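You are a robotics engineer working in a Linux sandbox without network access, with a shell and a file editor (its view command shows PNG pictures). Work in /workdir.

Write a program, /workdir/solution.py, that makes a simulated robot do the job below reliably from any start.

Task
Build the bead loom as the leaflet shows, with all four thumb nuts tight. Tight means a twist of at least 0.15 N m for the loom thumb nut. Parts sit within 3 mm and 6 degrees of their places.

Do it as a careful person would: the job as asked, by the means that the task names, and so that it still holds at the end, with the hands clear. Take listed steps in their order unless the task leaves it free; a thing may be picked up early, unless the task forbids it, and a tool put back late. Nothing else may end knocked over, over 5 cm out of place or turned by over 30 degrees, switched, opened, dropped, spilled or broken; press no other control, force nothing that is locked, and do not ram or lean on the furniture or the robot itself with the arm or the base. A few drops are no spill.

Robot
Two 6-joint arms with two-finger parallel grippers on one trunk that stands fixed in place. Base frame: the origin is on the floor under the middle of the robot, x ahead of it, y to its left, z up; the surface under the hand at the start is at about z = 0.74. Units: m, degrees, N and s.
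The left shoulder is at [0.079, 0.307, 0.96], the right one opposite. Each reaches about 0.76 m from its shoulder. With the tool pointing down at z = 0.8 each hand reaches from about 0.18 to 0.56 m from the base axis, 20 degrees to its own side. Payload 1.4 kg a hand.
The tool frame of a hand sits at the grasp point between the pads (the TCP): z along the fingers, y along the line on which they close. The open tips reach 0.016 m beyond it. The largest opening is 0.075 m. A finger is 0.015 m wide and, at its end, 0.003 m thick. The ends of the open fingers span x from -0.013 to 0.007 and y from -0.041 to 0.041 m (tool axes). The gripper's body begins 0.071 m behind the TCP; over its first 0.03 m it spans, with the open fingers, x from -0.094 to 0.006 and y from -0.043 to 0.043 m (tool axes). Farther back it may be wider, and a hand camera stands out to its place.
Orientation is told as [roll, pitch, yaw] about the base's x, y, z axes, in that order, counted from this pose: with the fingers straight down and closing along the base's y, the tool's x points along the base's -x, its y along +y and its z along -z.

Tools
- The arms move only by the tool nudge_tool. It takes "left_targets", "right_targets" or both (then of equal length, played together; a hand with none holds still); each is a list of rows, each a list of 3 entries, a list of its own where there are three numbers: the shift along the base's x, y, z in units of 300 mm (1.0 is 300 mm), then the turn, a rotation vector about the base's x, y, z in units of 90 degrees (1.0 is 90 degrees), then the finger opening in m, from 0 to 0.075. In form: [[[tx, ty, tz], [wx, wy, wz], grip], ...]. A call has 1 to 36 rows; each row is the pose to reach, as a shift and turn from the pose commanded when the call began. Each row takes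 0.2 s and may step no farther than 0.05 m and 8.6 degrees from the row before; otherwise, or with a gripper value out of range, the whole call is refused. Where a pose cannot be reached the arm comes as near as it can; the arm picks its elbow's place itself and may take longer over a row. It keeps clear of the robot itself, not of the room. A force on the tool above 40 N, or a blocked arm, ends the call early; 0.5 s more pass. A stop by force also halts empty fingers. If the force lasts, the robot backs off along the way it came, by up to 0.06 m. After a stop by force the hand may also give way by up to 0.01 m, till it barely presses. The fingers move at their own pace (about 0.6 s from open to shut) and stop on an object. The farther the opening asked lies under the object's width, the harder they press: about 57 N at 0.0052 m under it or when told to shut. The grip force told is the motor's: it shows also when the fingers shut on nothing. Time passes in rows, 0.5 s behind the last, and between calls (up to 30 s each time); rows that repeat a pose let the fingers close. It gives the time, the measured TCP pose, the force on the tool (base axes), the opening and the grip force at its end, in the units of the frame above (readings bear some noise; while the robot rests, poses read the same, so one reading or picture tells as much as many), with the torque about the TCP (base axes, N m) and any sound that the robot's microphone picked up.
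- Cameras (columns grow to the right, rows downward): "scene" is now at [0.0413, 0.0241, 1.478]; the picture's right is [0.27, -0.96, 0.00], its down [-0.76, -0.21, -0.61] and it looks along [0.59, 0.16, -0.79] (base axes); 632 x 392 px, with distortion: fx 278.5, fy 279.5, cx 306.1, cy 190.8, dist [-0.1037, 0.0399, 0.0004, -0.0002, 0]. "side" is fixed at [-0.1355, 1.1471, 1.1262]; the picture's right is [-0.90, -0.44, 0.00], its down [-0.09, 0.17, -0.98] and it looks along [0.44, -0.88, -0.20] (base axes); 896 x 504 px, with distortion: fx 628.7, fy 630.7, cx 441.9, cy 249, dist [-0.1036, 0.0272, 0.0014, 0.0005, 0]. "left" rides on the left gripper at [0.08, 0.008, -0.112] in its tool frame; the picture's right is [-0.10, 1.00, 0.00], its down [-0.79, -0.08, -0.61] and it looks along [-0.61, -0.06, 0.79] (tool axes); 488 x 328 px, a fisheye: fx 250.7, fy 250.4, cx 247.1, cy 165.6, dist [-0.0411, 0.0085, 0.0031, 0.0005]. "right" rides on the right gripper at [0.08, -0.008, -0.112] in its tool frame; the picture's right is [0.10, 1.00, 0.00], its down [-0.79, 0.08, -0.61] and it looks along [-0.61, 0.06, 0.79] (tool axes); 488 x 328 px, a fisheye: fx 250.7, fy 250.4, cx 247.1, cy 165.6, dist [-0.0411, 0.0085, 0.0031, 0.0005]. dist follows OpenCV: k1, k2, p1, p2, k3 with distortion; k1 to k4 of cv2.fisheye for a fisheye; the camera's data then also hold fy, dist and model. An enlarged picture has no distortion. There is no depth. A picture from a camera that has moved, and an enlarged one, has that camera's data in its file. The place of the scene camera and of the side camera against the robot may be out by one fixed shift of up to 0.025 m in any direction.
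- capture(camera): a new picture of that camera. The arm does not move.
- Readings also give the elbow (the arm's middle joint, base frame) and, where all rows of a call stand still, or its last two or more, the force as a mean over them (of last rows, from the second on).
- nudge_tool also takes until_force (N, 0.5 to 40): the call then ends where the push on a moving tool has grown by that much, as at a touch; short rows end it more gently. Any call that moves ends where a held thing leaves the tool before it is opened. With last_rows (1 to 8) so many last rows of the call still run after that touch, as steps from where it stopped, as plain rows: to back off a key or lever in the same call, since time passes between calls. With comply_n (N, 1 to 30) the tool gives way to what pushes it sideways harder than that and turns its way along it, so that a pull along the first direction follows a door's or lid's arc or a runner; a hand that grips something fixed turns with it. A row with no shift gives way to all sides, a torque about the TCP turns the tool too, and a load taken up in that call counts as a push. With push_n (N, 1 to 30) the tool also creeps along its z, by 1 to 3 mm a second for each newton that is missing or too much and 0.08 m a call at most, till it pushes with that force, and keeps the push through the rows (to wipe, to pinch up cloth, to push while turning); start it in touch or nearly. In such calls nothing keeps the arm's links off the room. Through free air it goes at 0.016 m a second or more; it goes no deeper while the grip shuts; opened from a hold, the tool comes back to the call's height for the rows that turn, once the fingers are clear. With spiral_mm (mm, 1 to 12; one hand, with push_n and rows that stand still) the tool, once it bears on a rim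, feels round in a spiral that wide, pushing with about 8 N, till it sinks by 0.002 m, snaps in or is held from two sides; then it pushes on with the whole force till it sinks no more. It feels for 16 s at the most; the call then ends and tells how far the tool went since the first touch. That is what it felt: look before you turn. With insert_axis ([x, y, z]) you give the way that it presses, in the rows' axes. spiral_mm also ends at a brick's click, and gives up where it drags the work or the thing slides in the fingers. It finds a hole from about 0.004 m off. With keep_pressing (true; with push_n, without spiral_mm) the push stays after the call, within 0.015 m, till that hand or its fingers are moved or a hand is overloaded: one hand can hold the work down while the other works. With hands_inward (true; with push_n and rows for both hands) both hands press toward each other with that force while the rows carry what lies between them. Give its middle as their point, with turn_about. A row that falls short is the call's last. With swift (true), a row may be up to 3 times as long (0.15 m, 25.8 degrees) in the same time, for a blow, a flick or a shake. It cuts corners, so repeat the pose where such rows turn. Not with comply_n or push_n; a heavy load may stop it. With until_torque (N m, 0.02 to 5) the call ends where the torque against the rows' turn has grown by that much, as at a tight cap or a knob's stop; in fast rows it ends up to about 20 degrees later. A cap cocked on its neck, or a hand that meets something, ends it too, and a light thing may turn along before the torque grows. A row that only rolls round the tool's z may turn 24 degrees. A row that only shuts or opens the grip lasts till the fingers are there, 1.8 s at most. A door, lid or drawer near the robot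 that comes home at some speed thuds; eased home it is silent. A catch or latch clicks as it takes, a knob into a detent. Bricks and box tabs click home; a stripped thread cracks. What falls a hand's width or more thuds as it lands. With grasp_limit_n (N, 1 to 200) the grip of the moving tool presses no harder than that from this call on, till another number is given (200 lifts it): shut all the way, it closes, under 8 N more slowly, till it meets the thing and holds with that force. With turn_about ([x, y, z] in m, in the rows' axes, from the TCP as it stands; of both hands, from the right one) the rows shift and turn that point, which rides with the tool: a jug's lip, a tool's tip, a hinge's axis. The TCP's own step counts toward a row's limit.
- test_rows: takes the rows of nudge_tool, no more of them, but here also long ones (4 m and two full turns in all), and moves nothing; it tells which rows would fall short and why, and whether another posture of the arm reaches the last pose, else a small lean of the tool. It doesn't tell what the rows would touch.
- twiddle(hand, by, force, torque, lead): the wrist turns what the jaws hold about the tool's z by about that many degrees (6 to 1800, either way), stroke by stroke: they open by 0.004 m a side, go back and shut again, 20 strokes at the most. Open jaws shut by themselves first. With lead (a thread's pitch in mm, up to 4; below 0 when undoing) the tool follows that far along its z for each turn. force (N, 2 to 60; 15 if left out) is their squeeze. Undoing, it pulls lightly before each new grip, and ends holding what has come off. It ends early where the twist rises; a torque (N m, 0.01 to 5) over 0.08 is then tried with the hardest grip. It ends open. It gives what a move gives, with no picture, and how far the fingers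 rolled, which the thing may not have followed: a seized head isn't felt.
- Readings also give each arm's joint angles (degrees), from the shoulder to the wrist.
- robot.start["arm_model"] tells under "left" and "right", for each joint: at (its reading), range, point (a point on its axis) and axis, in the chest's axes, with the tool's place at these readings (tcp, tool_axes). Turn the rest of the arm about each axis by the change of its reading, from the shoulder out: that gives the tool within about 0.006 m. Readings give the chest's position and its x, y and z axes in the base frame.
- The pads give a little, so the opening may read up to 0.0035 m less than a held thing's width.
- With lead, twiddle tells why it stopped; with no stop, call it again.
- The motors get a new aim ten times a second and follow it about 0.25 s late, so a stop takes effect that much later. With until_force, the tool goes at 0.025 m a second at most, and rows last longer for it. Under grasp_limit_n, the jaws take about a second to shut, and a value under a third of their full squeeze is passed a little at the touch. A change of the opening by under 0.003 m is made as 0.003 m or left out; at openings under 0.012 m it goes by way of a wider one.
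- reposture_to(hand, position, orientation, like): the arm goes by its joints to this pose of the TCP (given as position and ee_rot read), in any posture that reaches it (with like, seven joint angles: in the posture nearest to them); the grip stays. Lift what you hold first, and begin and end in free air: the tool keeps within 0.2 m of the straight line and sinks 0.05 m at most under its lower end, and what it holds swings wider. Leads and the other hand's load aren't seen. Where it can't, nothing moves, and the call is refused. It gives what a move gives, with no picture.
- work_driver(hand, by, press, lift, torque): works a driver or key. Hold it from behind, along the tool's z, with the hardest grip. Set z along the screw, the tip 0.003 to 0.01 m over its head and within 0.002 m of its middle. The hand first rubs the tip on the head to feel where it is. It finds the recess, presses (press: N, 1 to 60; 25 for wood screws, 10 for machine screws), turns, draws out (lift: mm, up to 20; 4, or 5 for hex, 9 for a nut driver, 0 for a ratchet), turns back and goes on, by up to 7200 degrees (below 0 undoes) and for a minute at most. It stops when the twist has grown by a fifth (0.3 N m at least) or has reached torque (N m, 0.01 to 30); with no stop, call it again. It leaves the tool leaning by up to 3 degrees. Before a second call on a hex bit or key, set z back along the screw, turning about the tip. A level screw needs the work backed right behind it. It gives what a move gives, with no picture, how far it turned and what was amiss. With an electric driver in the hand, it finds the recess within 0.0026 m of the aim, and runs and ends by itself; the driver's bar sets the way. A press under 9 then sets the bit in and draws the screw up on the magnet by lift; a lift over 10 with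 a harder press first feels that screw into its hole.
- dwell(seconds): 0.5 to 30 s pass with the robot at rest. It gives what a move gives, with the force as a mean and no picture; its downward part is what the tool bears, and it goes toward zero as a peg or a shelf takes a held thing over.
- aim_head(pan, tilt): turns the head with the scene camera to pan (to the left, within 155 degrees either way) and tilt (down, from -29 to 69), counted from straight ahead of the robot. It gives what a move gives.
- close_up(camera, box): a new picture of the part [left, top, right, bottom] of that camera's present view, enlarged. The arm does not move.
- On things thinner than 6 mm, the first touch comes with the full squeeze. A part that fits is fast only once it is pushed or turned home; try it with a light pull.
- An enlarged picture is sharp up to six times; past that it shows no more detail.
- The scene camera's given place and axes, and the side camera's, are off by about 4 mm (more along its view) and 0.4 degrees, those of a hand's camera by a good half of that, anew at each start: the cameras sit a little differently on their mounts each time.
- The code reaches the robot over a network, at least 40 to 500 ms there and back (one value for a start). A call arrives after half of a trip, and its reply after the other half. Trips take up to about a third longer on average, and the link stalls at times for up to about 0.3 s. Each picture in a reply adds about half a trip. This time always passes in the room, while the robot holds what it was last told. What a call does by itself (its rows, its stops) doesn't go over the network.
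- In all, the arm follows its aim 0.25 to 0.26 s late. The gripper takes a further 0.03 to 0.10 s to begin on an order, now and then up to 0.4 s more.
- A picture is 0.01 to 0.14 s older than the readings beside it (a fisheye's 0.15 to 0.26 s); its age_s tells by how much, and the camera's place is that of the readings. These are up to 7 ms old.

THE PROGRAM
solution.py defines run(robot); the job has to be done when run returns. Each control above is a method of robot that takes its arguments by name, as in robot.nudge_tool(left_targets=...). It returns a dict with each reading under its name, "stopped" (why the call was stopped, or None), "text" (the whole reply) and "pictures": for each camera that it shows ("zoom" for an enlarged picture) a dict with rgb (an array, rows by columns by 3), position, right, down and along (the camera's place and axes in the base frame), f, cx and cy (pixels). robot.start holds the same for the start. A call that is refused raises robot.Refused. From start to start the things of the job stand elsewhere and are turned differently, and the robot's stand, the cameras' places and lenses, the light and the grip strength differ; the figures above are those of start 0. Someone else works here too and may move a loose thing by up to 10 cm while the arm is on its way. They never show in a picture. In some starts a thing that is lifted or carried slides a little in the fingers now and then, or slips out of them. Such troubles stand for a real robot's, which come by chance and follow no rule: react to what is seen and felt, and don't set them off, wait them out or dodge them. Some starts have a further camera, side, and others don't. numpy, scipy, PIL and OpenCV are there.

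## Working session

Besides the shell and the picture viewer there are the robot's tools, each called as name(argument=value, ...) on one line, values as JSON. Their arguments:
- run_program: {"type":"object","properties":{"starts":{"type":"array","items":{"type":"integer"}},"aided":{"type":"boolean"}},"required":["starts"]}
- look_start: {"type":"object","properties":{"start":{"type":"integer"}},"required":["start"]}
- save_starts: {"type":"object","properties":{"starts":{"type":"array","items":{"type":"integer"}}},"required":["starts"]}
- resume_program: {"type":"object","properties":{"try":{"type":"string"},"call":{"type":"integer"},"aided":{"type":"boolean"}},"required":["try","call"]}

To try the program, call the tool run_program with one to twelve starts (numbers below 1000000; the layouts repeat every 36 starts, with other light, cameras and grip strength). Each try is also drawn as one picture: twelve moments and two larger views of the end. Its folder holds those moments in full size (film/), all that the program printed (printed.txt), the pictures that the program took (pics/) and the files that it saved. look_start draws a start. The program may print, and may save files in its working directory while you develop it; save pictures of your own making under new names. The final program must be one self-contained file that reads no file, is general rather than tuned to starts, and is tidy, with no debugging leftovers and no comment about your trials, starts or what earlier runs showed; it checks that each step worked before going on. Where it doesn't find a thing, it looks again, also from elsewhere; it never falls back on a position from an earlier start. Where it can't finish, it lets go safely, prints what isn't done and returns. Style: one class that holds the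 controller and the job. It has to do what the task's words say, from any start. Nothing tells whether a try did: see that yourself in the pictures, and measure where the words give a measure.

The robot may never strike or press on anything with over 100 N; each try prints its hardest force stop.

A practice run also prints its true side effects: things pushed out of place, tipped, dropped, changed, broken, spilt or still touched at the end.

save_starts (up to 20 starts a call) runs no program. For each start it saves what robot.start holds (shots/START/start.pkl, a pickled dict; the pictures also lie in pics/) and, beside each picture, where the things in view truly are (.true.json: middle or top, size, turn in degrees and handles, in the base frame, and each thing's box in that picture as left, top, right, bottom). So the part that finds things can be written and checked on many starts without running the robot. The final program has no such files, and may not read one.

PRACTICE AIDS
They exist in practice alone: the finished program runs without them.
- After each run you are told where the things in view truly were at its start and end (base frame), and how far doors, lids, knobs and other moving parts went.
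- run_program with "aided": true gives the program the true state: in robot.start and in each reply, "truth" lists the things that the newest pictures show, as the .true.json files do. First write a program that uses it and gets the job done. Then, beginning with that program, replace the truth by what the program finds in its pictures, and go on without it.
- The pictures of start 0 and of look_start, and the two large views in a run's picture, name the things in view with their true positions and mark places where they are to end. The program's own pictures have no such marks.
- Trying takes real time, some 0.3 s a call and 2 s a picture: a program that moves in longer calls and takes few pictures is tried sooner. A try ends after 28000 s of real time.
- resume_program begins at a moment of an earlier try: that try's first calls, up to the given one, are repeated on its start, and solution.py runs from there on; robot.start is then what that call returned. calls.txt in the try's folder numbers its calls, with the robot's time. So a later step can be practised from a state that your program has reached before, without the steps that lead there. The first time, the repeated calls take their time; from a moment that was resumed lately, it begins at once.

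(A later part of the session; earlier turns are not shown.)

run_program(starts=[2,3,4,5,6,8,15,17,18,19], aided=true)

```text
start 2: the program ran to its end; ended at 8 s after 10 calls; force stops 0; side effects: none; picture: runs/007_start2/film.png
truly, at the start (base frame, m): loom base middle [0.513, -0.018, 0.788], turned -90.0 degrees; side rail middle [0.468, 0.183, 0.772], turned 0.0 degrees; warp roller middle [0.623, 0.306, 0.762], turned -85.0 degrees; spring comb middle [0.286, 0.329, 0.746], turned 11.0 degrees; side rail middle [0.518, -0.234, 0.772], turned -173.0 degrees; warp roller middle [0.62, -0.359, 0.762], turned -72.0 degrees; spring comb middle [0.377, -0.288, 0.77], turned -90.0 degrees; bearing block middle [0.491, 0.293, 0.756], turned 5.0 degrees; bearing block middle [0.644, 0.389, 0.746], turned -15.0 degrees; bearing block middle [0.466, -0.353, 0.756], turned 85.0 degrees; bearing block middle [0.526, -0.364, 0.756], turned -90.0 degrees; thread spool middle [0.358, -0.173, 0.766], turned -90.0 degrees; seed bead dish middle [0.396, 0.339, 0.76], turned -33.0 degrees; loom thumb nut middle [0.291, 0.151, 0.747], turned 25.0 degrees; loom thumb nut middle [0.369, 0.398, 0.747], turned 27.0 degrees; loom thumb nut middle [0.353, -0.358, 0.757], turned 0.0 degrees
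truly, at the end (base frame, m): loom base middle [0.513, -0.018, 0.788], turned -90.0 degrees; side rail middle [0.468, 0.183, 0.772], turned 0.0 degrees; warp roller middle [0.623, 0.306, 0.762], turned -85.0 degrees; spring comb middle [0.286, 0.329, 0.746], turned 11.0 degrees; side rail middle [0.518, -0.234, 0.772], turned -173.0 degrees; warp roller middle [0.62, -0.359, 0.762], turned -72.0 degrees; spring comb middle [0.377, -0.288, 0.77], turned -90.0 degrees; bearing block middle [0.491, 0.293, 0.756], turned 5.0 degrees; bearing block middle [0.644, 0.389, 0.746], turned -15.0 degrees; bearing block middle [0.466, -0.353, 0.756], turned 85.0 degrees; bearing block middle [0.526, -0.364, 0.756], turned -90.0 degrees; thread spool middle [0.358, -0.173, 0.766], turned -90.0 degrees; seed bead dish middle [0.396, 0.339, 0.76], turned -33.0 degrees; loom thumb nut middle [0.291, 0.151, 0.747], turned 25.0 degrees; loom thumb nut middle [0.369, 0.398, 0.747], turned 27.0 degrees; loom thumb nut middle [0.353, -0.358, 0.757], turned 0.0 degrees

start 3: the program ran to its end; ended at 9 s after 10 calls; force stops 0; side effects: none; picture: runs/007_start3/film.png
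truly, at the start (base frame, m): loom base middle [0.58, 0.021, 0.788], turned 100.0 degrees; side rail middle [0.513, 0.244, 0.772], turned 0.0 degrees; warp roller middle [0.66, 0.42, 0.763], turned -20.0 degrees; spring comb middle [0.441, 0.33, 0.77], turned -38.0 degrees; side rail middle [0.513, -0.18, 0.772], turned 0.0 degrees; warp roller middle [0.672, -0.226, 0.762], turned 89.0 degrees; spring comb middle [0.427, -0.238, 0.77], turned -90.0 degrees; bearing block middle [0.662, 0.293, 0.756], turned 53.0 degrees; bearing block middle [0.524, 0.351, 0.756], turned 18.0 degrees; bearing block middle [0.52, -0.314, 0.756], turned -90.0 degrees; bearing block middle [0.62, -0.315, 0.756], turned -128.0 degrees; thread spool middle [0.408, -0.123, 0.766], turned -90.0 degrees; seed bead dish middle [0.369, 0.19, 0.76], turned 31.0 degrees; loom thumb nut middle [0.409, 0.435, 0.75], turned -4.0 degrees; loom thumb nut middle [0.341, 0.42, 0.747], turned -93.0 degrees; loom thumb nut middle [0.403, -0.308, 0.757], turned 0.0 degrees
truly, at the end (base frame, m): loom base middle [0.58, 0.021, 0.788], turned 100.0 degrees; side rail middle [0.513, 0.244, 0.772], turned 0.0 degrees; warp roller middle [0.66, 0.42, 0.763], turned -20.0 degrees; spring comb middle [0.441, 0.33, 0.77], turned -38.0 degrees; side rail middle [0.513, -0.18, 0.772], turned 0.0 degrees; warp roller middle [0.672, -0.226, 0.762], turned 89.0 degrees; spring comb middle [0.427, -0.238, 0.77], turned -90.0 degrees; bearing block middle [0.662, 0.293, 0.756], turned 53.0 degrees; bearing block middle [0.524, 0.351, 0.756], turned 18.0 degrees; bearing block middle [0.52, -0.314, 0.756], turned -90.0 degrees; bearing block middle [0.62, -0.315, 0.756], turned -128.0 degrees; thread spool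 middle [0.408, -0.123, 0.766], turned -90.0 degrees; seed bead dish middle [0.369, 0.19, 0.76], turned 31.0 degrees; loom thumb nut middle [0.409, 0.435, 0.75], turned -4.0 degrees; loom thumb nut middle [0.341, 0.42, 0.747], turned -93.0 degrees; loom thumb nut middle [0.403, -0.308, 0.757], turned 0.0 degrees

start 4: the program ran to its end; ended at 5 s after 10 calls; force stops 0; side effects: none; picture: runs/007_start4/film.png
truly, at the start (base frame, m): loom base middle [0.513, -0.018, 0.788], turned -90.0 degrees; side rail middle [0.473, 0.209, 0.772], turned -179.0 degrees; warp roller middle [0.528, 0.252, 0.764], turned -90.0 degrees; spring comb middle [0.377, 0.252, 0.77], turned -90.0 degrees; side rail middle [0.419, -0.227, 0.772], turned -176.0 degrees; warp roller middle [0.603, -0.274, 0.764], turned -177.0 degrees; spring comb middle [0.377, -0.288, 0.77], turned -90.0 degrees; bearing block middle [0.617, 0.301, 0.755], turned -23.0 degrees; bearing block middle [0.511, 0.37, 0.756], turned 64.0 degrees; bearing block middle [0.47, -0.364, 0.756], turned -90.0 degrees; bearing block middle [0.604, -0.368, 0.756], turned 7.0 degrees; thread spool middle [0.358, -0.173, 0.766], turned -90.0 degrees; seed bead dish middle [0.282, 0.163, 0.75], turned -166.0 degrees; loom thumb nut middle [0.399, 0.38, 0.75], turned -18.0 degrees; loom thumb nut middle [0.315, 0.327, 0.757], turned 129.0 degrees; loom thumb nut middle [0.353, -0.358, 0.757], turned 0.0 degrees
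truly, at the end (base frame, m): loom base middle [0.513, -0.018, 0.788], turned -90.0 degrees; side rail middle [0.473, 0.209, 0.772], turned -179.0 degrees; warp roller middle [0.528, 0.252, 0.764], turned -90.0 degrees; spring comb middle [0.377, 0.252, 0.77], turned -90.0 degrees; side rail middle [0.419, -0.227, 0.772], turned -176.0 degrees; warp roller middle [0.603, -0.274, 0.764], turned -177.0 degrees; spring comb middle [0.377, -0.288, 0.77], turned -90.0 degrees; bearing block middle [0.617, 0.301, 0.755], turned -23.0 degrees; bearing block middle [0.511, 0.37, 0.756], turned 64.0 degrees; bearing block middle [0.47, -0.364, 0.756], turned -90.0 degrees; bearing block middle [0.604, -0.368, 0.756], turned 7.0 degrees; thread spool middle [0.358, -0.173, 0.766], turned -90.0 degrees; seed bead dish middle [0.282, 0.163, 0.75], turned -166.0 degrees; loom thumb nut middle [0.399, 0.38, 0.75], turned -18.0 degrees; loom thumb nut middle [0.315, 0.327, 0.757], turned 129.0 degrees; loom thumb nut middle [0.353, -0.358, 0.757], turned 0.0 degrees

start 5: the program ran to its end; ended at 9 s after 10 calls; force stops 0; side effects: none; picture: runs/007_start5/film.png
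truly, at the start (base frame, m): loom base middle [0.661, 0.074, 0.787], turned 92.0 degrees; side rail middle [0.563, 0.294, 0.772], turned 0.0 degrees; warp roller middle [0.717, 0.424, 0.763], turned -90.0 degrees; spring comb middle [0.477, 0.352, 0.77], turned -90.0 degrees; side rail middle [0.563, -0.13, 0.772], turned 0.0 degrees; warp roller middle [0.689, -0.176, 0.763], turned -83.0 degrees; spring comb middle [0.477, -0.188, 0.77], turned -90.0 degrees; bearing block middle [0.652, 0.506, 0.746], turned -173.0 degrees; bearing block middle [0.572, 0.514, 0.746], turned -31.0 degrees; bearing block middle [0.566, -0.255, 0.756], turned -145.0 degrees; bearing block middle [0.701, -0.248, 0.756], turned 72.0 degrees; thread spool middle [0.461, -0.026, 0.766], turned 122.0 degrees; seed bead dish middle [0.461, 0.202, 0.76], turned -90.0 degrees; loom thumb nut middle [0.481, 0.504, 0.747], turned 58.0 degrees; loom thumb nut middle [0.381, 0.306, 0.747], turned -94.0 degrees; loom thumb nut middle [0.453, -0.258, 0.757], turned 0.0 degrees
truly, at the end (base frame, m): loom base middle [0.661, 0.074, 0.787], turned 92.0 degrees; side rail middle [0.563, 0.294, 0.772], turned 0.0 degrees; warp roller middle [0.717, 0.424, 0.763], turned -90.0 degrees; spring comb middle [0.477, 0.352, 0.77], turned -90.0 degrees; side rail middle [0.563, -0.13, 0.772], turned 0.0 degrees; warp roller middle [0.689, -0.176, 0.763], turned -83.0 degrees; spring comb middle [0.477, -0.188, 0.77], turned -90.0 degrees; bearing block middle [0.652, 0.506, 0.746], turned -173.0 degrees; bearing block middle [0.572, 0.514, 0.746], turned -31.0 degrees; bearing block middle [0.566, -0.255, 0.756], turned -145.0 degrees; bearing block middle [0.701, -0.248, 0.756], turned 72.0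 degrees; thread spool middle [0.461, -0.026, 0.766], turned 122.0 degrees; seed bead dish middle [0.461, 0.202, 0.76], turned -90.0 degrees; loom thumb nut middle [0.481, 0.504, 0.747], turned 58.0 degrees; loom thumb nut middle [0.381, 0.306, 0.747], turned -94.0 degrees; loom thumb nut middle [0.453, -0.258, 0.757], turned 0.0 degrees

start 6: the program ran to its end; ended at 8 s after 10 calls; force stops 0; side effects: none; picture: runs/007_start6/film.png
truly, at the start (base frame, m): loom base middle [0.613, 0.032, 0.788], turned -90.0 degrees; side rail middle [0.563, 0.244, 0.772], turned 0.0 degrees; warp roller middle [0.565, 0.463, 0.754], turned -107.0 degrees; spring comb middle [0.44, 0.451, 0.761], turned -133.0 degrees; side rail middle [0.563, -0.18, 0.772], turned 0.0 degrees; warp roller middle [0.628, -0.238, 0.764], turned -90.0 degrees; spring comb middle [0.477, -0.238, 0.77], turned -90.0 degrees; bearing block middle [0.532, 0.209, 0.756], turned 1.0 degrees; bearing block middle [0.698, 0.367, 0.756], turned 77.0 degrees; bearing block middle [0.57, -0.314, 0.756], turned -90.0 degrees; bearing block middle [0.699, -0.314, 0.756], turned 127.0 degrees; thread spool middle [0.475, -0.117, 0.766], turned 48.0 degrees; seed bead dish middle [0.383, 0.169, 0.75], turned -56.0 degrees; loom thumb nut middle [0.452, 0.144, 0.757], turned 54.0 degrees; loom thumb nut middle [0.457, 0.327, 0.757], turned 165.0 degrees; loom thumb nut middle [0.453, -0.308, 0.757], turned 0.0 degrees
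truly, at the end (base frame, m): loom base middle [0.613, 0.032, 0.788], turned -90.0 degrees; side rail middle [0.563, 0.244, 0.772], turned 0.0 degrees; warp roller middle [0.565, 0.463, 0.754], turned -107.0 degrees; spring comb middle [0.44, 0.451, 0.761], turned -133.0 degrees; side rail middle [0.563, -0.18, 0.772], turned 0.0 degrees; warp roller middle [0.628, -0.238, 0.764], turned -90.0 degrees; spring comb middle [0.477, -0.238, 0.77], turned -90.0 degrees; bearing block middle [0.532, 0.209, 0.756], turned 1.0 degrees; bearing block middle [0.698, 0.367, 0.756], turned 77.0 degrees; bearing block middle [0.57, -0.314, 0.756], turned -90.0 degrees; bearing block middle [0.699, -0.314, 0.756], turned 127.0 degrees; thread spool middle [0.475, -0.117, 0.766], turned 48.0 degrees; seed bead dish middle [0.383, 0.169, 0.75], turned -56.0 degrees; loom thumb nut middle [0.452, 0.144, 0.757], turned 54.0 degrees; loom thumb nut middle [0.457, 0.327, 0.757], turned 165.0 degrees; loom thumb nut middle [0.453, -0.308, 0.757], turned 0.0 degrees

start 8: the program ran to its end; ended at 6 s after 10 calls; force stops 0; side effects: none; picture: runs/007_start8/film.png
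truly, at the start (base frame, m): loom base middle [0.613, -0.018, 0.788], turned -90.0 degrees; side rail middle [0.563, 0.194, 0.772], turned 0.0 degrees; warp roller middle [0.628, 0.252, 0.764], turned -90.0 degrees; spring comb middle [0.511, 0.317, 0.77], turned -58.0 degrees; side rail middle [0.533, -0.237, 0.772], turned -174.0 degrees; warp roller middle [0.628, -0.288, 0.764], turned -90.0 degrees; spring comb middle [0.477, -0.288, 0.77], turned -90.0 degrees; bearing block middle [0.733, 0.223, 0.746], turned 83.0 degrees; bearing block middle [0.65, 0.385, 0.749], turned -177.0 degrees; bearing block middle [0.57, -0.364, 0.756], turned -90.0 degrees; bearing block middle [0.718, -0.364, 0.755], turned 164.0 degrees; thread spool middle [0.478, -0.146, 0.766], turned 96.0 degrees; seed bead dish middle [0.461, 0.102, 0.76], turned -90.0 degrees; loom thumb nut middle [0.402, 0.117, 0.747], turned -36.0 degrees; loom thumb nut middle [0.384, 0.34, 0.747], turned 100.0 degrees; loom thumb nut middle [0.453, -0.358, 0.757], turned 0.0 degrees
truly, at the end (base frame, m): loom base middle [0.613, -0.018, 0.788], turned -90.0 degrees; side rail middle [0.563, 0.194, 0.772], turned 0.0 degrees; warp roller middle [0.628, 0.252, 0.764], turned -90.0 degrees; spring comb middle [0.511, 0.317, 0.77], turned -58.0 degrees; side rail middle [0.533, -0.237, 0.772], turned -174.0 degrees; warp roller middle [0.628, -0.288, 0.764], turned -90.0 degrees; spring comb middle [0.477, -0.288, 0.77], turned -90.0 degrees; bearing block middle [0.733, 0.223, 0.746], turned 83.0 degrees; bearing block middle [0.65, 0.385, 0.749], turned -177.0 degrees; bearing block middle [0.57, -0.364, 0.756], turned -90.0 degrees; bearing block middle [0.718, -0.364, 0.755], turned 164.0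 degrees; thread spool middle [0.478, -0.146, 0.766], turned 96.0 degrees; seed bead dish middle [0.461, 0.102, 0.76], turned -90.0 degrees; loom thumb nut middle [0.402, 0.117, 0.747], turned -36.0 degrees; loom thumb nut middle [0.384, 0.34, 0.747], turned 100.0 degrees; loom thumb nut middle [0.453, -0.358, 0.757], turned 0.0 degrees

start 15: the program ran to its end; ended at 7 s after 10 calls; force stops 0; side effects: none; picture: runs/007_start15/film.png
truly, at the start (base frame, m): loom base middle [0.613, -0.018, 0.788], turned -90.0 degrees; side rail middle [0.617, 0.209, 0.772], turned -180.0 degrees; warp roller middle [0.727, 0.261, 0.762], turned -48.0 degrees; spring comb middle [0.413, 0.397, 0.766], turned 3.0 degrees; side rail middle [0.563, -0.23, 0.772], turned 0.0 degrees; warp roller middle [0.628, -0.288, 0.764], turned -90.0 degrees; spring comb middle [0.477, -0.288, 0.77], turned -90.0 degrees; bearing block middle [0.567, 0.366, 0.756], turned 163.0 degrees; bearing block middle [0.581, 0.304, 0.756], turned 125.0 degrees; bearing block middle [0.57, -0.364, 0.756], turned -90.0 degrees; bearing block middle [0.672, -0.351, 0.756], turned 60.0 degrees; thread spool middle [0.458, -0.173, 0.766], turned -90.0 degrees; seed bead dish middle [0.472, 0.381, 0.757], turned 74.0 degrees; loom thumb nut middle [0.423, 0.234, 0.757], turned -58.0 degrees; loom thumb nut middle [0.425, 0.297, 0.757], turned 140.0 degrees; loom thumb nut middle [0.453, -0.358, 0.757], turned 0.0 degrees
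truly, at the end (base frame, m): loom base middle [0.613, -0.018, 0.788], turned -90.0 degrees; side rail middle [0.617, 0.209, 0.772], turned -180.0 degrees; warp roller middle [0.727, 0.261, 0.762], turned -48.0 degrees; spring comb middle [0.413, 0.397, 0.766], turned 3.0 degrees; side rail middle [0.563, -0.23, 0.772], turned 0.0 degrees; warp roller middle [0.628, -0.288, 0.764], turned -90.0 degrees; spring comb middle [0.477, -0.288, 0.77], turned -90.0 degrees; bearing block middle [0.567, 0.366, 0.756], turned 163.0 degrees; bearing block middle [0.581, 0.304, 0.756], turned 125.0 degrees; bearing block middle [0.57, -0.364, 0.756], turned -90.0 degrees; bearing block middle [0.672, -0.351, 0.756], turned 60.0 degrees; thread spool middle [0.458, -0.173, 0.766], turned -90.0 degrees; seed bead dish middle [0.472, 0.381, 0.757], turned 74.0 degrees; loom thumb nut middle [0.423, 0.234, 0.757], turned -58.0 degrees; loom thumb nut middle [0.425, 0.297, 0.757], turned 140.0 degrees; loom thumb nut middle [0.453, -0.358, 0.757], turned 0.0 degrees

start 17: the program ran to its end; ended at 10 s after 10 calls; force stops 0; side effects: none; picture: runs/007_start17/film.png
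truly, at the start (base frame, m): loom base middle [0.52, -0.021, 0.788], turned -91.0 degrees; side rail middle [0.474, 0.192, 0.772], turned -1.0 degrees; warp roller middle [0.54, 0.249, 0.764], turned -91.0 degrees; spring comb middle [0.282, 0.241, 0.76], turned 162.0 degrees; side rail middle [0.467, -0.232, 0.772], turned -1.0 degrees; warp roller middle [0.635, -0.347, 0.754], turned -176.0 degrees; spring comb middle [0.38, -0.288, 0.77], turned -91.0 degrees; bearing block middle [0.49, 0.359, 0.756], turned 66.0 degrees; bearing block middle [0.604, 0.371, 0.755], turned -150.0 degrees; bearing block middle [0.471, -0.366, 0.756], turned -91.0 degrees; bearing block middle [0.527, -0.367, 0.756], turned -91.0 degrees; thread spool middle [0.392, -0.166, 0.766], turned -31.0 degrees; seed bead dish middle [0.36, 0.39, 0.755], turned -171.0 degrees; loom thumb nut middle [0.39, 0.149, 0.757], turned -130.0 degrees; loom thumb nut middle [0.366, 0.25, 0.757], turned -64.0 degrees; loom thumb nut middle [0.354, -0.358, 0.757], turned -1.0 degrees
truly, at the end (base frame, m): loom base middle [0.52, -0.021, 0.788], turned -91.0 degrees; side rail middle [0.474, 0.192, 0.772], turned -1.0 degrees; warp roller middle [0.54, 0.249, 0.764], turned -91.0 degrees; spring comb middle [0.282, 0.241, 0.76], turned 162.0 degrees; side rail middle [0.467, -0.232, 0.772], turned -1.0 degrees; warp roller middle [0.635, -0.347, 0.754], turned -176.0 degrees; spring comb middle [0.38, -0.288, 0.77], turned -91.0 degrees; bearing block middle [0.49, 0.359, 0.756], turned 66.0 degrees; bearing block middle [0.604, 0.371, 0.755], turned -150.0 degrees; bearing block middle [0.471, -0.366, 0.756], turned -91.0 degrees; bearing block middle [0.527, -0.367, 0.756], turned -91.0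 degrees; thread spool middle [0.392, -0.166, 0.766], turned -31.0 degrees; seed bead dish middle [0.36, 0.39, 0.755], turned -171.0 degrees; loom thumb nut middle [0.39, 0.149, 0.757], turned -130.0 degrees; loom thumb nut middle [0.366, 0.25, 0.757], turned -64.0 degrees; loom thumb nut middle [0.354, -0.358, 0.757], turned -1.0 degrees

start 18: the program ran to its end; ended at 5 s after 10 calls; force stops 0; side effects: none; picture: runs/007_start18/film.png
truly, at the start (base frame, m): loom base middle [0.644, 0.008, 0.788], turned 87.0 degrees; side rail middle [0.563, 0.244, 0.772], turned 0.0 degrees; warp roller middle [0.628, 0.302, 0.764], turned -90.0 degrees; spring comb middle [0.403, 0.388, 0.76], turned -2.0 degrees; side rail middle [0.563, -0.18, 0.772], turned 0.0 degrees; warp roller middle [0.628, -0.238, 0.764], turned -90.0 degrees; spring comb middle [0.477, -0.238, 0.77], turned -90.0 degrees; bearing block middle [0.705, 0.39, 0.756], turned 93.0 degrees; bearing block middle [0.587, 0.454, 0.746], turned -141.0 degrees; bearing block middle [0.57, -0.326, 0.756], turned 165.0 degrees; bearing block middle [0.69, -0.285, 0.756], turned -164.0 degrees; thread spool middle [0.458, -0.123, 0.766], turned -90.0 degrees; seed bead dish middle [0.439, 0.162, 0.76], turned 96.0 degrees; loom thumb nut middle [0.523, 0.409, 0.757], turned -111.0 degrees; loom thumb nut middle [0.429, 0.28, 0.757], turned 35.0 degrees; loom thumb nut middle [0.453, -0.308, 0.757], turned 0.0 degrees
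truly, at the end (base frame, m): loom base middle [0.644, 0.008, 0.788], turned 87.0 degrees; side rail middle [0.563, 0.244, 0.772], turned 0.0 degrees; warp roller middle [0.628, 0.302, 0.764], turned -90.0 degrees; spring comb middle [0.403, 0.388, 0.76], turned -2.0 degrees; side rail middle [0.563, -0.18, 0.772], turned 0.0 degrees; warp roller middle [0.628, -0.238, 0.764], turned -90.0 degrees; spring comb middle [0.477, -0.238, 0.77], turned -90.0 degrees; bearing block middle [0.705, 0.39, 0.756], turned 93.0 degrees; bearing block middle [0.587, 0.454, 0.746], turned -141.0 degrees; bearing block middle [0.57, -0.326, 0.756], turned 165.0 degrees; bearing block middle [0.69, -0.285, 0.756], turned -164.0 degrees; thread spool middle [0.458, -0.123, 0.766], turned -90.0 degrees; seed bead dish middle [0.439, 0.162, 0.76], turned 96.0 degrees; loom thumb nut middle [0.523, 0.409, 0.757], turned -111.0 degrees; loom thumb nut middle [0.429, 0.28, 0.757], turned 35.0 degrees; loom thumb nut middle [0.453, -0.308, 0.757], turned 0.0 degrees

start 19: the program ran to its end; ended at 7 s after 10 calls; force stops 0; side effects: none; picture: runs/007_start19/film.png
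truly, at the start (base frame, m): loom base middle [0.513, 0.032, 0.788], turned -90.0 degrees; side rail middle [0.463, 0.244, 0.772], turned 0.0 degrees; warp roller middle [0.528, 0.302, 0.764], turned -90.0 degrees; spring comb middle [0.285, 0.344, 0.76], turned 176.0 degrees; side rail middle [0.504, -0.177, 0.772], turned -1.0 degrees; warp roller middle [0.573, -0.312, 0.763], turned -176.0 degrees; spring comb middle [0.377, -0.238, 0.77], turned -90.0 degrees; bearing block middle [0.477, 0.356, 0.756], turned 129.0 degrees; bearing block middle [0.619, 0.397, 0.754], turned 115.0 degrees; bearing block middle [0.47, -0.314, 0.756], turned -90.0 degrees; bearing block middle [0.63, -0.303, 0.749], turned -95.0 degrees; thread spool middle [0.358, -0.123, 0.766], turned -90.0 degrees; seed bead dish middle [0.318, 0.458, 0.75], turned -21.0 degrees; loom thumb nut middle [0.304, 0.181, 0.749], turned 32.0 degrees; loom thumb nut middle [0.39, 0.414, 0.757], turned -135.0 degrees; loom thumb nut middle [0.353, -0.308, 0.757], turned 0.0 degrees
truly, at the end (base frame, m): loom base middle [0.513, 0.032, 0.788], turned -90.0 degrees; side rail middle [0.463, 0.244, 0.772], turned 0.0 degrees; warp roller middle [0.528, 0.302, 0.764], turned -90.0 degrees; spring comb middle [0.285, 0.344, 0.76], turned 176.0 degrees; side rail middle [0.504, -0.177, 0.772], turned -1.0 degrees; warp roller middle [0.573, -0.312, 0.763], turned -176.0 degrees; spring comb middle [0.377, -0.238, 0.77], turned -90.0 degrees; bearing block middle [0.477, 0.356, 0.756], turned 129.0 degrees; bearing block middle [0.619, 0.397, 0.754], turned 115.0 degrees; bearing block middle [0.47, -0.314, 0.756], turned -90.0 degrees; bearing block middle [0.63, -0.303, 0.749], turned -95.0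 degrees; thread spool middle [0.358, -0.123, 0.766], turned -90.0 degrees; seed bead dish middle [0.318, 0.458, 0.75], turned -21.0 degrees; loom thumb nut middle [0.304, 0.181, 0.749], turned 32.0 degrees; loom thumb nut middle [0.39, 0.414, 0.757], turned -135.0 degrees; loom thumb nut middle [0.353, -0.308, 0.757], turned 0.0 degrees
```

```bash
cd /workdir; ls; ls dev tmp runs; wc -l dev/*.py; cat solution.py
```

```text
dev
pics
runs
shots
solution.py
start0
tmp
dev:
__pycache__
kin.py
models.py
pk.py
rb.py
vis.py

runs:
002_start0
003_start0
004_start0
005_start0
006_start0
006_start1
006_start13
006_start16
006_start7
006_start9
007_start15
007_start17
007_start18
007_start19
007_start2
007_start3
007_start4
007_start5
007_start6
007_start8

tmp:
a.png
b.png
d1.py
k1.py
k2.py
k3.py
kin.pkl
m0.png
m1.png
mont.py
   50 dev/kin.py
   56 dev/models.py
   15 dev/pk.py
   63 dev/rb.py
  162 dev/vis.py
  346 total
import sys
sys.path.insert(0,'/workdir/dev')
from rb import *
def run(robot):
    b=B(robot);pics=[]
    truth={(t['name'],tuple(t['centre'])):t for t in robot.start['truth']} if isinstance(robot.start['truth'],list) else robot.start['truth']
    def shot(tag,name,**kw):
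        r=b.call(name,**kw);p=list(r['pictures'].values())[0]
        pics.append((tag,p,{k:v for k,v in b.r.items() if k!='pictures'},r.get('truth')));return p
    b.jmove('left',aim('left',[.19,.50,1.0],45));b.jmove('right',aim('right',[.22,-.45,1.0],-30))
    b.call('aim_head',pan=3,tilt=56)
    c=Cam(shot('scene','capture',camera='scene'));b.cam['scene']=c
    for xs in ((.25,.53),(.49,.80)):
        for ys in ((-.48,-.1),(-.14,.24),(.2,.58)):
            u=c.proj([[x,y,z] for x in xs for y in ys for z in (.74,.79)])
            shot('tile','close_up',camera='scene',box=[float(v) for v in np.clip(np.r_[u.min(0),u.max(0)],0,[632,392,632,392])])
    base=[t for t in pics[0][3] if t['name']=='loom base'][0]
    if KIN:
      rng=np.random.default_rng(1)
      for h in SIDE:
        home=b.cmd[h].copy()
        for g in (.075,.04,.018):
            b.line(h,home,grip=g,hold=4);shot('fing '+h,'close_up',camera=h,box=[160,90,334,250])
        n=0;Ts=[]
        while len(Ts)<16:
            p=np.array([rng.uniform(.33,.62),rng.uniform(-.08,.3)*SIDE[h],rng.uniform(.88,.97)])
            T=aim(h,p,rng.uniform(-130,130),0);T[:3,:3]=rv(np.radians(rng.uniform(-5,35))*np.array([(p[1]-.3*SIDE[h]),-(p[0]-.06),0])/np.hypot(p[1]-.3*SIDE[h],p[0]-.06))@T[:3,:3]
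            if not ok(ik(h,T),5) or ik(h,T)[2]<30: continue
            u=b.cam[h].proj(np.array(base['centre'])-[0,0,.02],T@b.mount[h])[0]
            if 130<u[0]<360 and 10<u[1]<140: Ts.append(T)
        Ts.sort(key=lambda T:ik(h,T)[5])
        for T in Ts:
            b.jmove(h,T,grip=.075,hold=2);shot('kin '+h,'close_up',camera=h,box=[90,0,400,170])
        b.jmove(h,home)
    pickle.dump(pics,open('pics.pkl','wb'));b.save()
KIN=False
```

```bash
cd /workdir; cat dev/kin.py dev/rb.py dev/pk.py
```

```text
import numpy as np
from scipy.spatial.transform import Rotation as Rot
DOWN=np.diag([-1.,1.,-1.])
def pose(R=None,p=None):
    T=np.eye(4)
    if R is not None: T[:3,:3]=R
    if p is not None: T[:3,3]=p
    return T
def rv(v): return Rot.from_rotvec(v).as_matrix()
def rx(d): return rv([np.radians(d),0,0])
def ry(d): return rv([0,np.radians(d),0])
def rz(d): return rv([0,0,np.radians(d)])
def tool(r,h): return pose(Rot.from_euler('xyz',r[h+'_ee_rot'],degrees=True).as_matrix()@DOWN,r[h+'_position'])
def fk_poe(m,q):
    T=np.eye(4)
    for i in range(7):
        a=np.array(m['axis'][i]);p=np.array(m['point'][i])
        R=rv(a*np.radians(q[i]-m['at'][i]))
        T=T@pose(R,p-R@p)
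    T=T@pose(np.array(m['tool_axes']).T,m['tcp']);T[2,3]+=.96
    return T

SIDE={'left':1,'right':-1}
LIM=np.array([[-148,148],[-88,118],[2,175],[-88,88],[-88,88],[-118,118]],float)
def fk(h,q):
    yaw,a,b,c,al,ro=q
    Y=rz(yaw)
    p=np.array([.02,0,0])+ry(a)@[0,0,.264]+ry(a+b-90)@[.245,0,.06]
    W=ry(a+b+c-180)
    p=p+W@[0,0,-.0741]
    R=W@rx(al)@rz(ro)@DOWN
    p=p+R@[.044,0,.1662]
    return pose(Y@R,Y@p+[.06,.3*SIDE[h],.96])
def ik(h,T):
    R=T[:3,:3]
    w=T[:3,3]-R@[.044,0,.1662]-[.06,.3*SIDE[h],.96]
    yaw=np.degrees(np.arctan2(w[1],w[0]))
    be,al,ro=Rot.from_matrix(rz(-yaw)@R@DOWN).as_euler('YXZ',degrees=True)
    x=np.hypot(w[0],w[1])-.02+.0741*np.sin(np.radians(be));z=w[2]+.0741*np.cos(np.radians(be))
    L1,L2=.264,np.hypot(.245,.06);d=np.hypot(x,z)
    c=(d*d-L1*L1-L2*L2)/(2*L1*L2)
    if abs(c)>1: return None
    e=np.arccos(c)
    a=np.degrees(np.arctan2(x,z)-np.arctan2(L2*np.sin(e),L1+L2*np.cos(e)))
    b=np.degrees(e+np.arctan2(.06,.245))
    return np.array([yaw,a,b,be+180-a-b,al,ro])
def joints(r,h):
    j=r[h+'_joint angles'];s=SIDE[h]
    return np.array([-s*j[0],j[1],j[3],j[4],s*(j[5]-90),s*j[6]])
def ok(q,m=0): return q is not None and (q>=LIM[:,0]+m).all() and (q<=LIM[:,1]-m).all()
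import pickle,sys,time
from kin import *
import cv2
np.set_printoptions(precision=4,suppress=True,linewidth=200)
class Cam:
    def __init__(s,d):
        s.d=d;s.T=pose(np.array([d['right'],d['down'],d['along']]).T,d['position'])
        u,_,vt=np.linalg.svd(s.T[:3,:3]);s.T[:3,:3]=u@vt
        s.f=d['f'];s.fy=d.get('fy',d['f']);s.cx=d['cx'];s.cy=d['cy'];s.dist=d.get('dist');s.model=d.get('model')
    def proj(s,P,T=None):
        T=s.T if T is None else T
        c=(np.atleast_2d(P)-T[:3,3])@T[:3,:3]
        x=c[:,:2]/c[:,2:]
        if s.model=='fisheye':
            r=np.linalg.norm(x,axis=1,keepdims=True)+1e-12;t=np.arctan(r);k=s.dist
            x=x/r*t*(1+k[0]*t**2+k[1]*t**4+k[2]*t**6+k[3]*t**8)
        elif s.model=='radial':
            k=s.dist;r2=(x*x).sum(1,keepdims=True)
            x=x*(1+k[0]*r2+k[1]*r2*r2)+np.c_[2*k[2]*x[:,0]*x[:,1]+k[3]*(r2[:,0]+2*x[:,0]**2),k[2]*(r2[:,0]+2*x[:,1]**2)+2*k[3]*x[:,0]*x[:,1]]
        return x*[s.f,s.fy]+[s.cx,s.cy]
class B:
    def __init__(s,robot):
        s.robot=robot;s.r=robot.start;s.log=[]
        s.cmd={h:tool(s.r,h) for h in SIDE};s.grip={h:.075 for h in SIDE}
        s.cam={k:Cam(v) for k,v in s.r['pictures'].items()}
        s.mount={h:np.linalg.inv(tool(s.r,h))@s.cam[h].T for h in SIDE if h in s.cam}
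    def call(s,name,**kw):
        r=getattr(s.robot,name)(**kw)
        if 'left_position' in r: s.r=r
        s.log.append((name,kw,{k:(v if k!='pictures' else {c:{a:b for a,b in p.items() if a!='rgb'} for c,p in v.items()}) for k,v in r.items()},{h:s.cmd[h].copy() for h in SIDE}))
        if r.get('stopped'): print('STOP',len(s.log),name,r['stopped'])
        return r
    def rows(s,h,Ts,grip=None,**kw):
        if grip is not None: s.grip[h]=grip
        for i in range(0,len(Ts),36):
            C=s.cmd[h];ch=Ts[i:i+36]
            rows=[[list((T[:3,3]-C[:3,3])/.3),list(Rot.from_matrix(T[:3,:3]@C[:3,:3].T).as_rotvec()/(np.pi/2)),s.grip[h]] for T in ch]
            s.cmd[h]=ch[-1].copy()
            r=s.call('nudge_tool',**{h+'_targets':rows},**kw)
            if r['stopped']: s.cmd[h]=tool(r,h);break
        return r
    def line(s,h,T,grip=None,step=.04,hold=0,**kw):
        C=s.cmd[h];w=Rot.from_matrix(T[:3,:3]@C[:3,:3].T).as_rotvec();d=T[:3,3]-C[:3,3]
        n=max(1,int(np.ceil(max(np.linalg.norm(d)/step,np.degrees(np.linalg.norm(w))/8))))
        return s.rows(h,[pose(rv(w*k/n)@C[:3,:3],C[:3,3]+d*k/n) for k in list(range(1,n+1))+[n]*hold],grip,**kw)
    def jmove(s,h,T,grip=None,hold=0):
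        q0=ik(h,s.cmd[h]);q1=ik(h,T)
        assert ok(q1),(q1,T)
        for n in range(1,200):
            Ts=[fk(h,q0+(q1-q0)*k/n) for k in range(n+1)]
            if all(np.linalg.norm(a[:3,3]-b[:3,3])<.048 and Rot.from_matrix(a[:3,:3].T@b[:3,:3]).magnitude()<np.radians(8.3) for a,b in zip(Ts,Ts[1:])): break
        return s.rows(h,Ts[1:]+[T]*hold,grip)
    def zoom(s,c,P,half):
        T=tool(s.r,c)@s.mount[c] if c in SIDE else None
        u=s.cam[c].proj(P,T)[0];H,W=s.cam[c].d['rgb'].shape[:2]
        hy=half if c in SIDE else half*.6
        box=[max(0,u[0]-half),max(0,u[1]-hy),min(W,u[0]+half),min(H,u[1]+hy)]
        r=s.call('close_up',camera=c,box=[float(b) for b in box]);print('pic',len(s.log),c,P)
        return r['pictures']['zoom']
    def save(s): pickle.dump(s.log,open('log.pkl','wb'))
def aim(h,p,yaw=None,tilt=0):
    if yaw is None: yaw=np.degrees(np.arctan2(p[1]-.3*SIDE[h],p[0]-.06))
    return pose(rz(yaw)@ry(-tilt)@DOWN,p)
import json,glob
from rb import *
from PIL import Image
def load(f):
    d=json.load(open(f.replace('.png','.json')));d['rgb']=np.array(Image.open(f).convert('RGB'));return d
def pnp(d,X,u):
    K=np.array([[d['f'],0,d['cx']],[0,d['f'],d['cy']],[0,0,1]])
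    _,r,t=cv2.solvePnP(np.array(X,float),np.array(u,float),K,None,flags=cv2.SOLVEPNP_SQPNP)
    r,t=cv2.solvePnPRefineLM(np.array(X,float),np.array(u,float),K,None,r,t)
    T=np.linalg.inv(pose(rv(r.ravel()),t.ravel()))
    print('res',np.abs(Cam(d).proj(np.array(X,float),T)-u).max())
    return T
def onplane(d,T,u,ax,val):
    v=T[:3,:3]@[(u[0]-d['cx'])/d['f'],(u[1]-d['cy'])/d['f'],1]
    return (T[:3,3]+v*(val-T[ax,3])/v[ax]).round(1)
```

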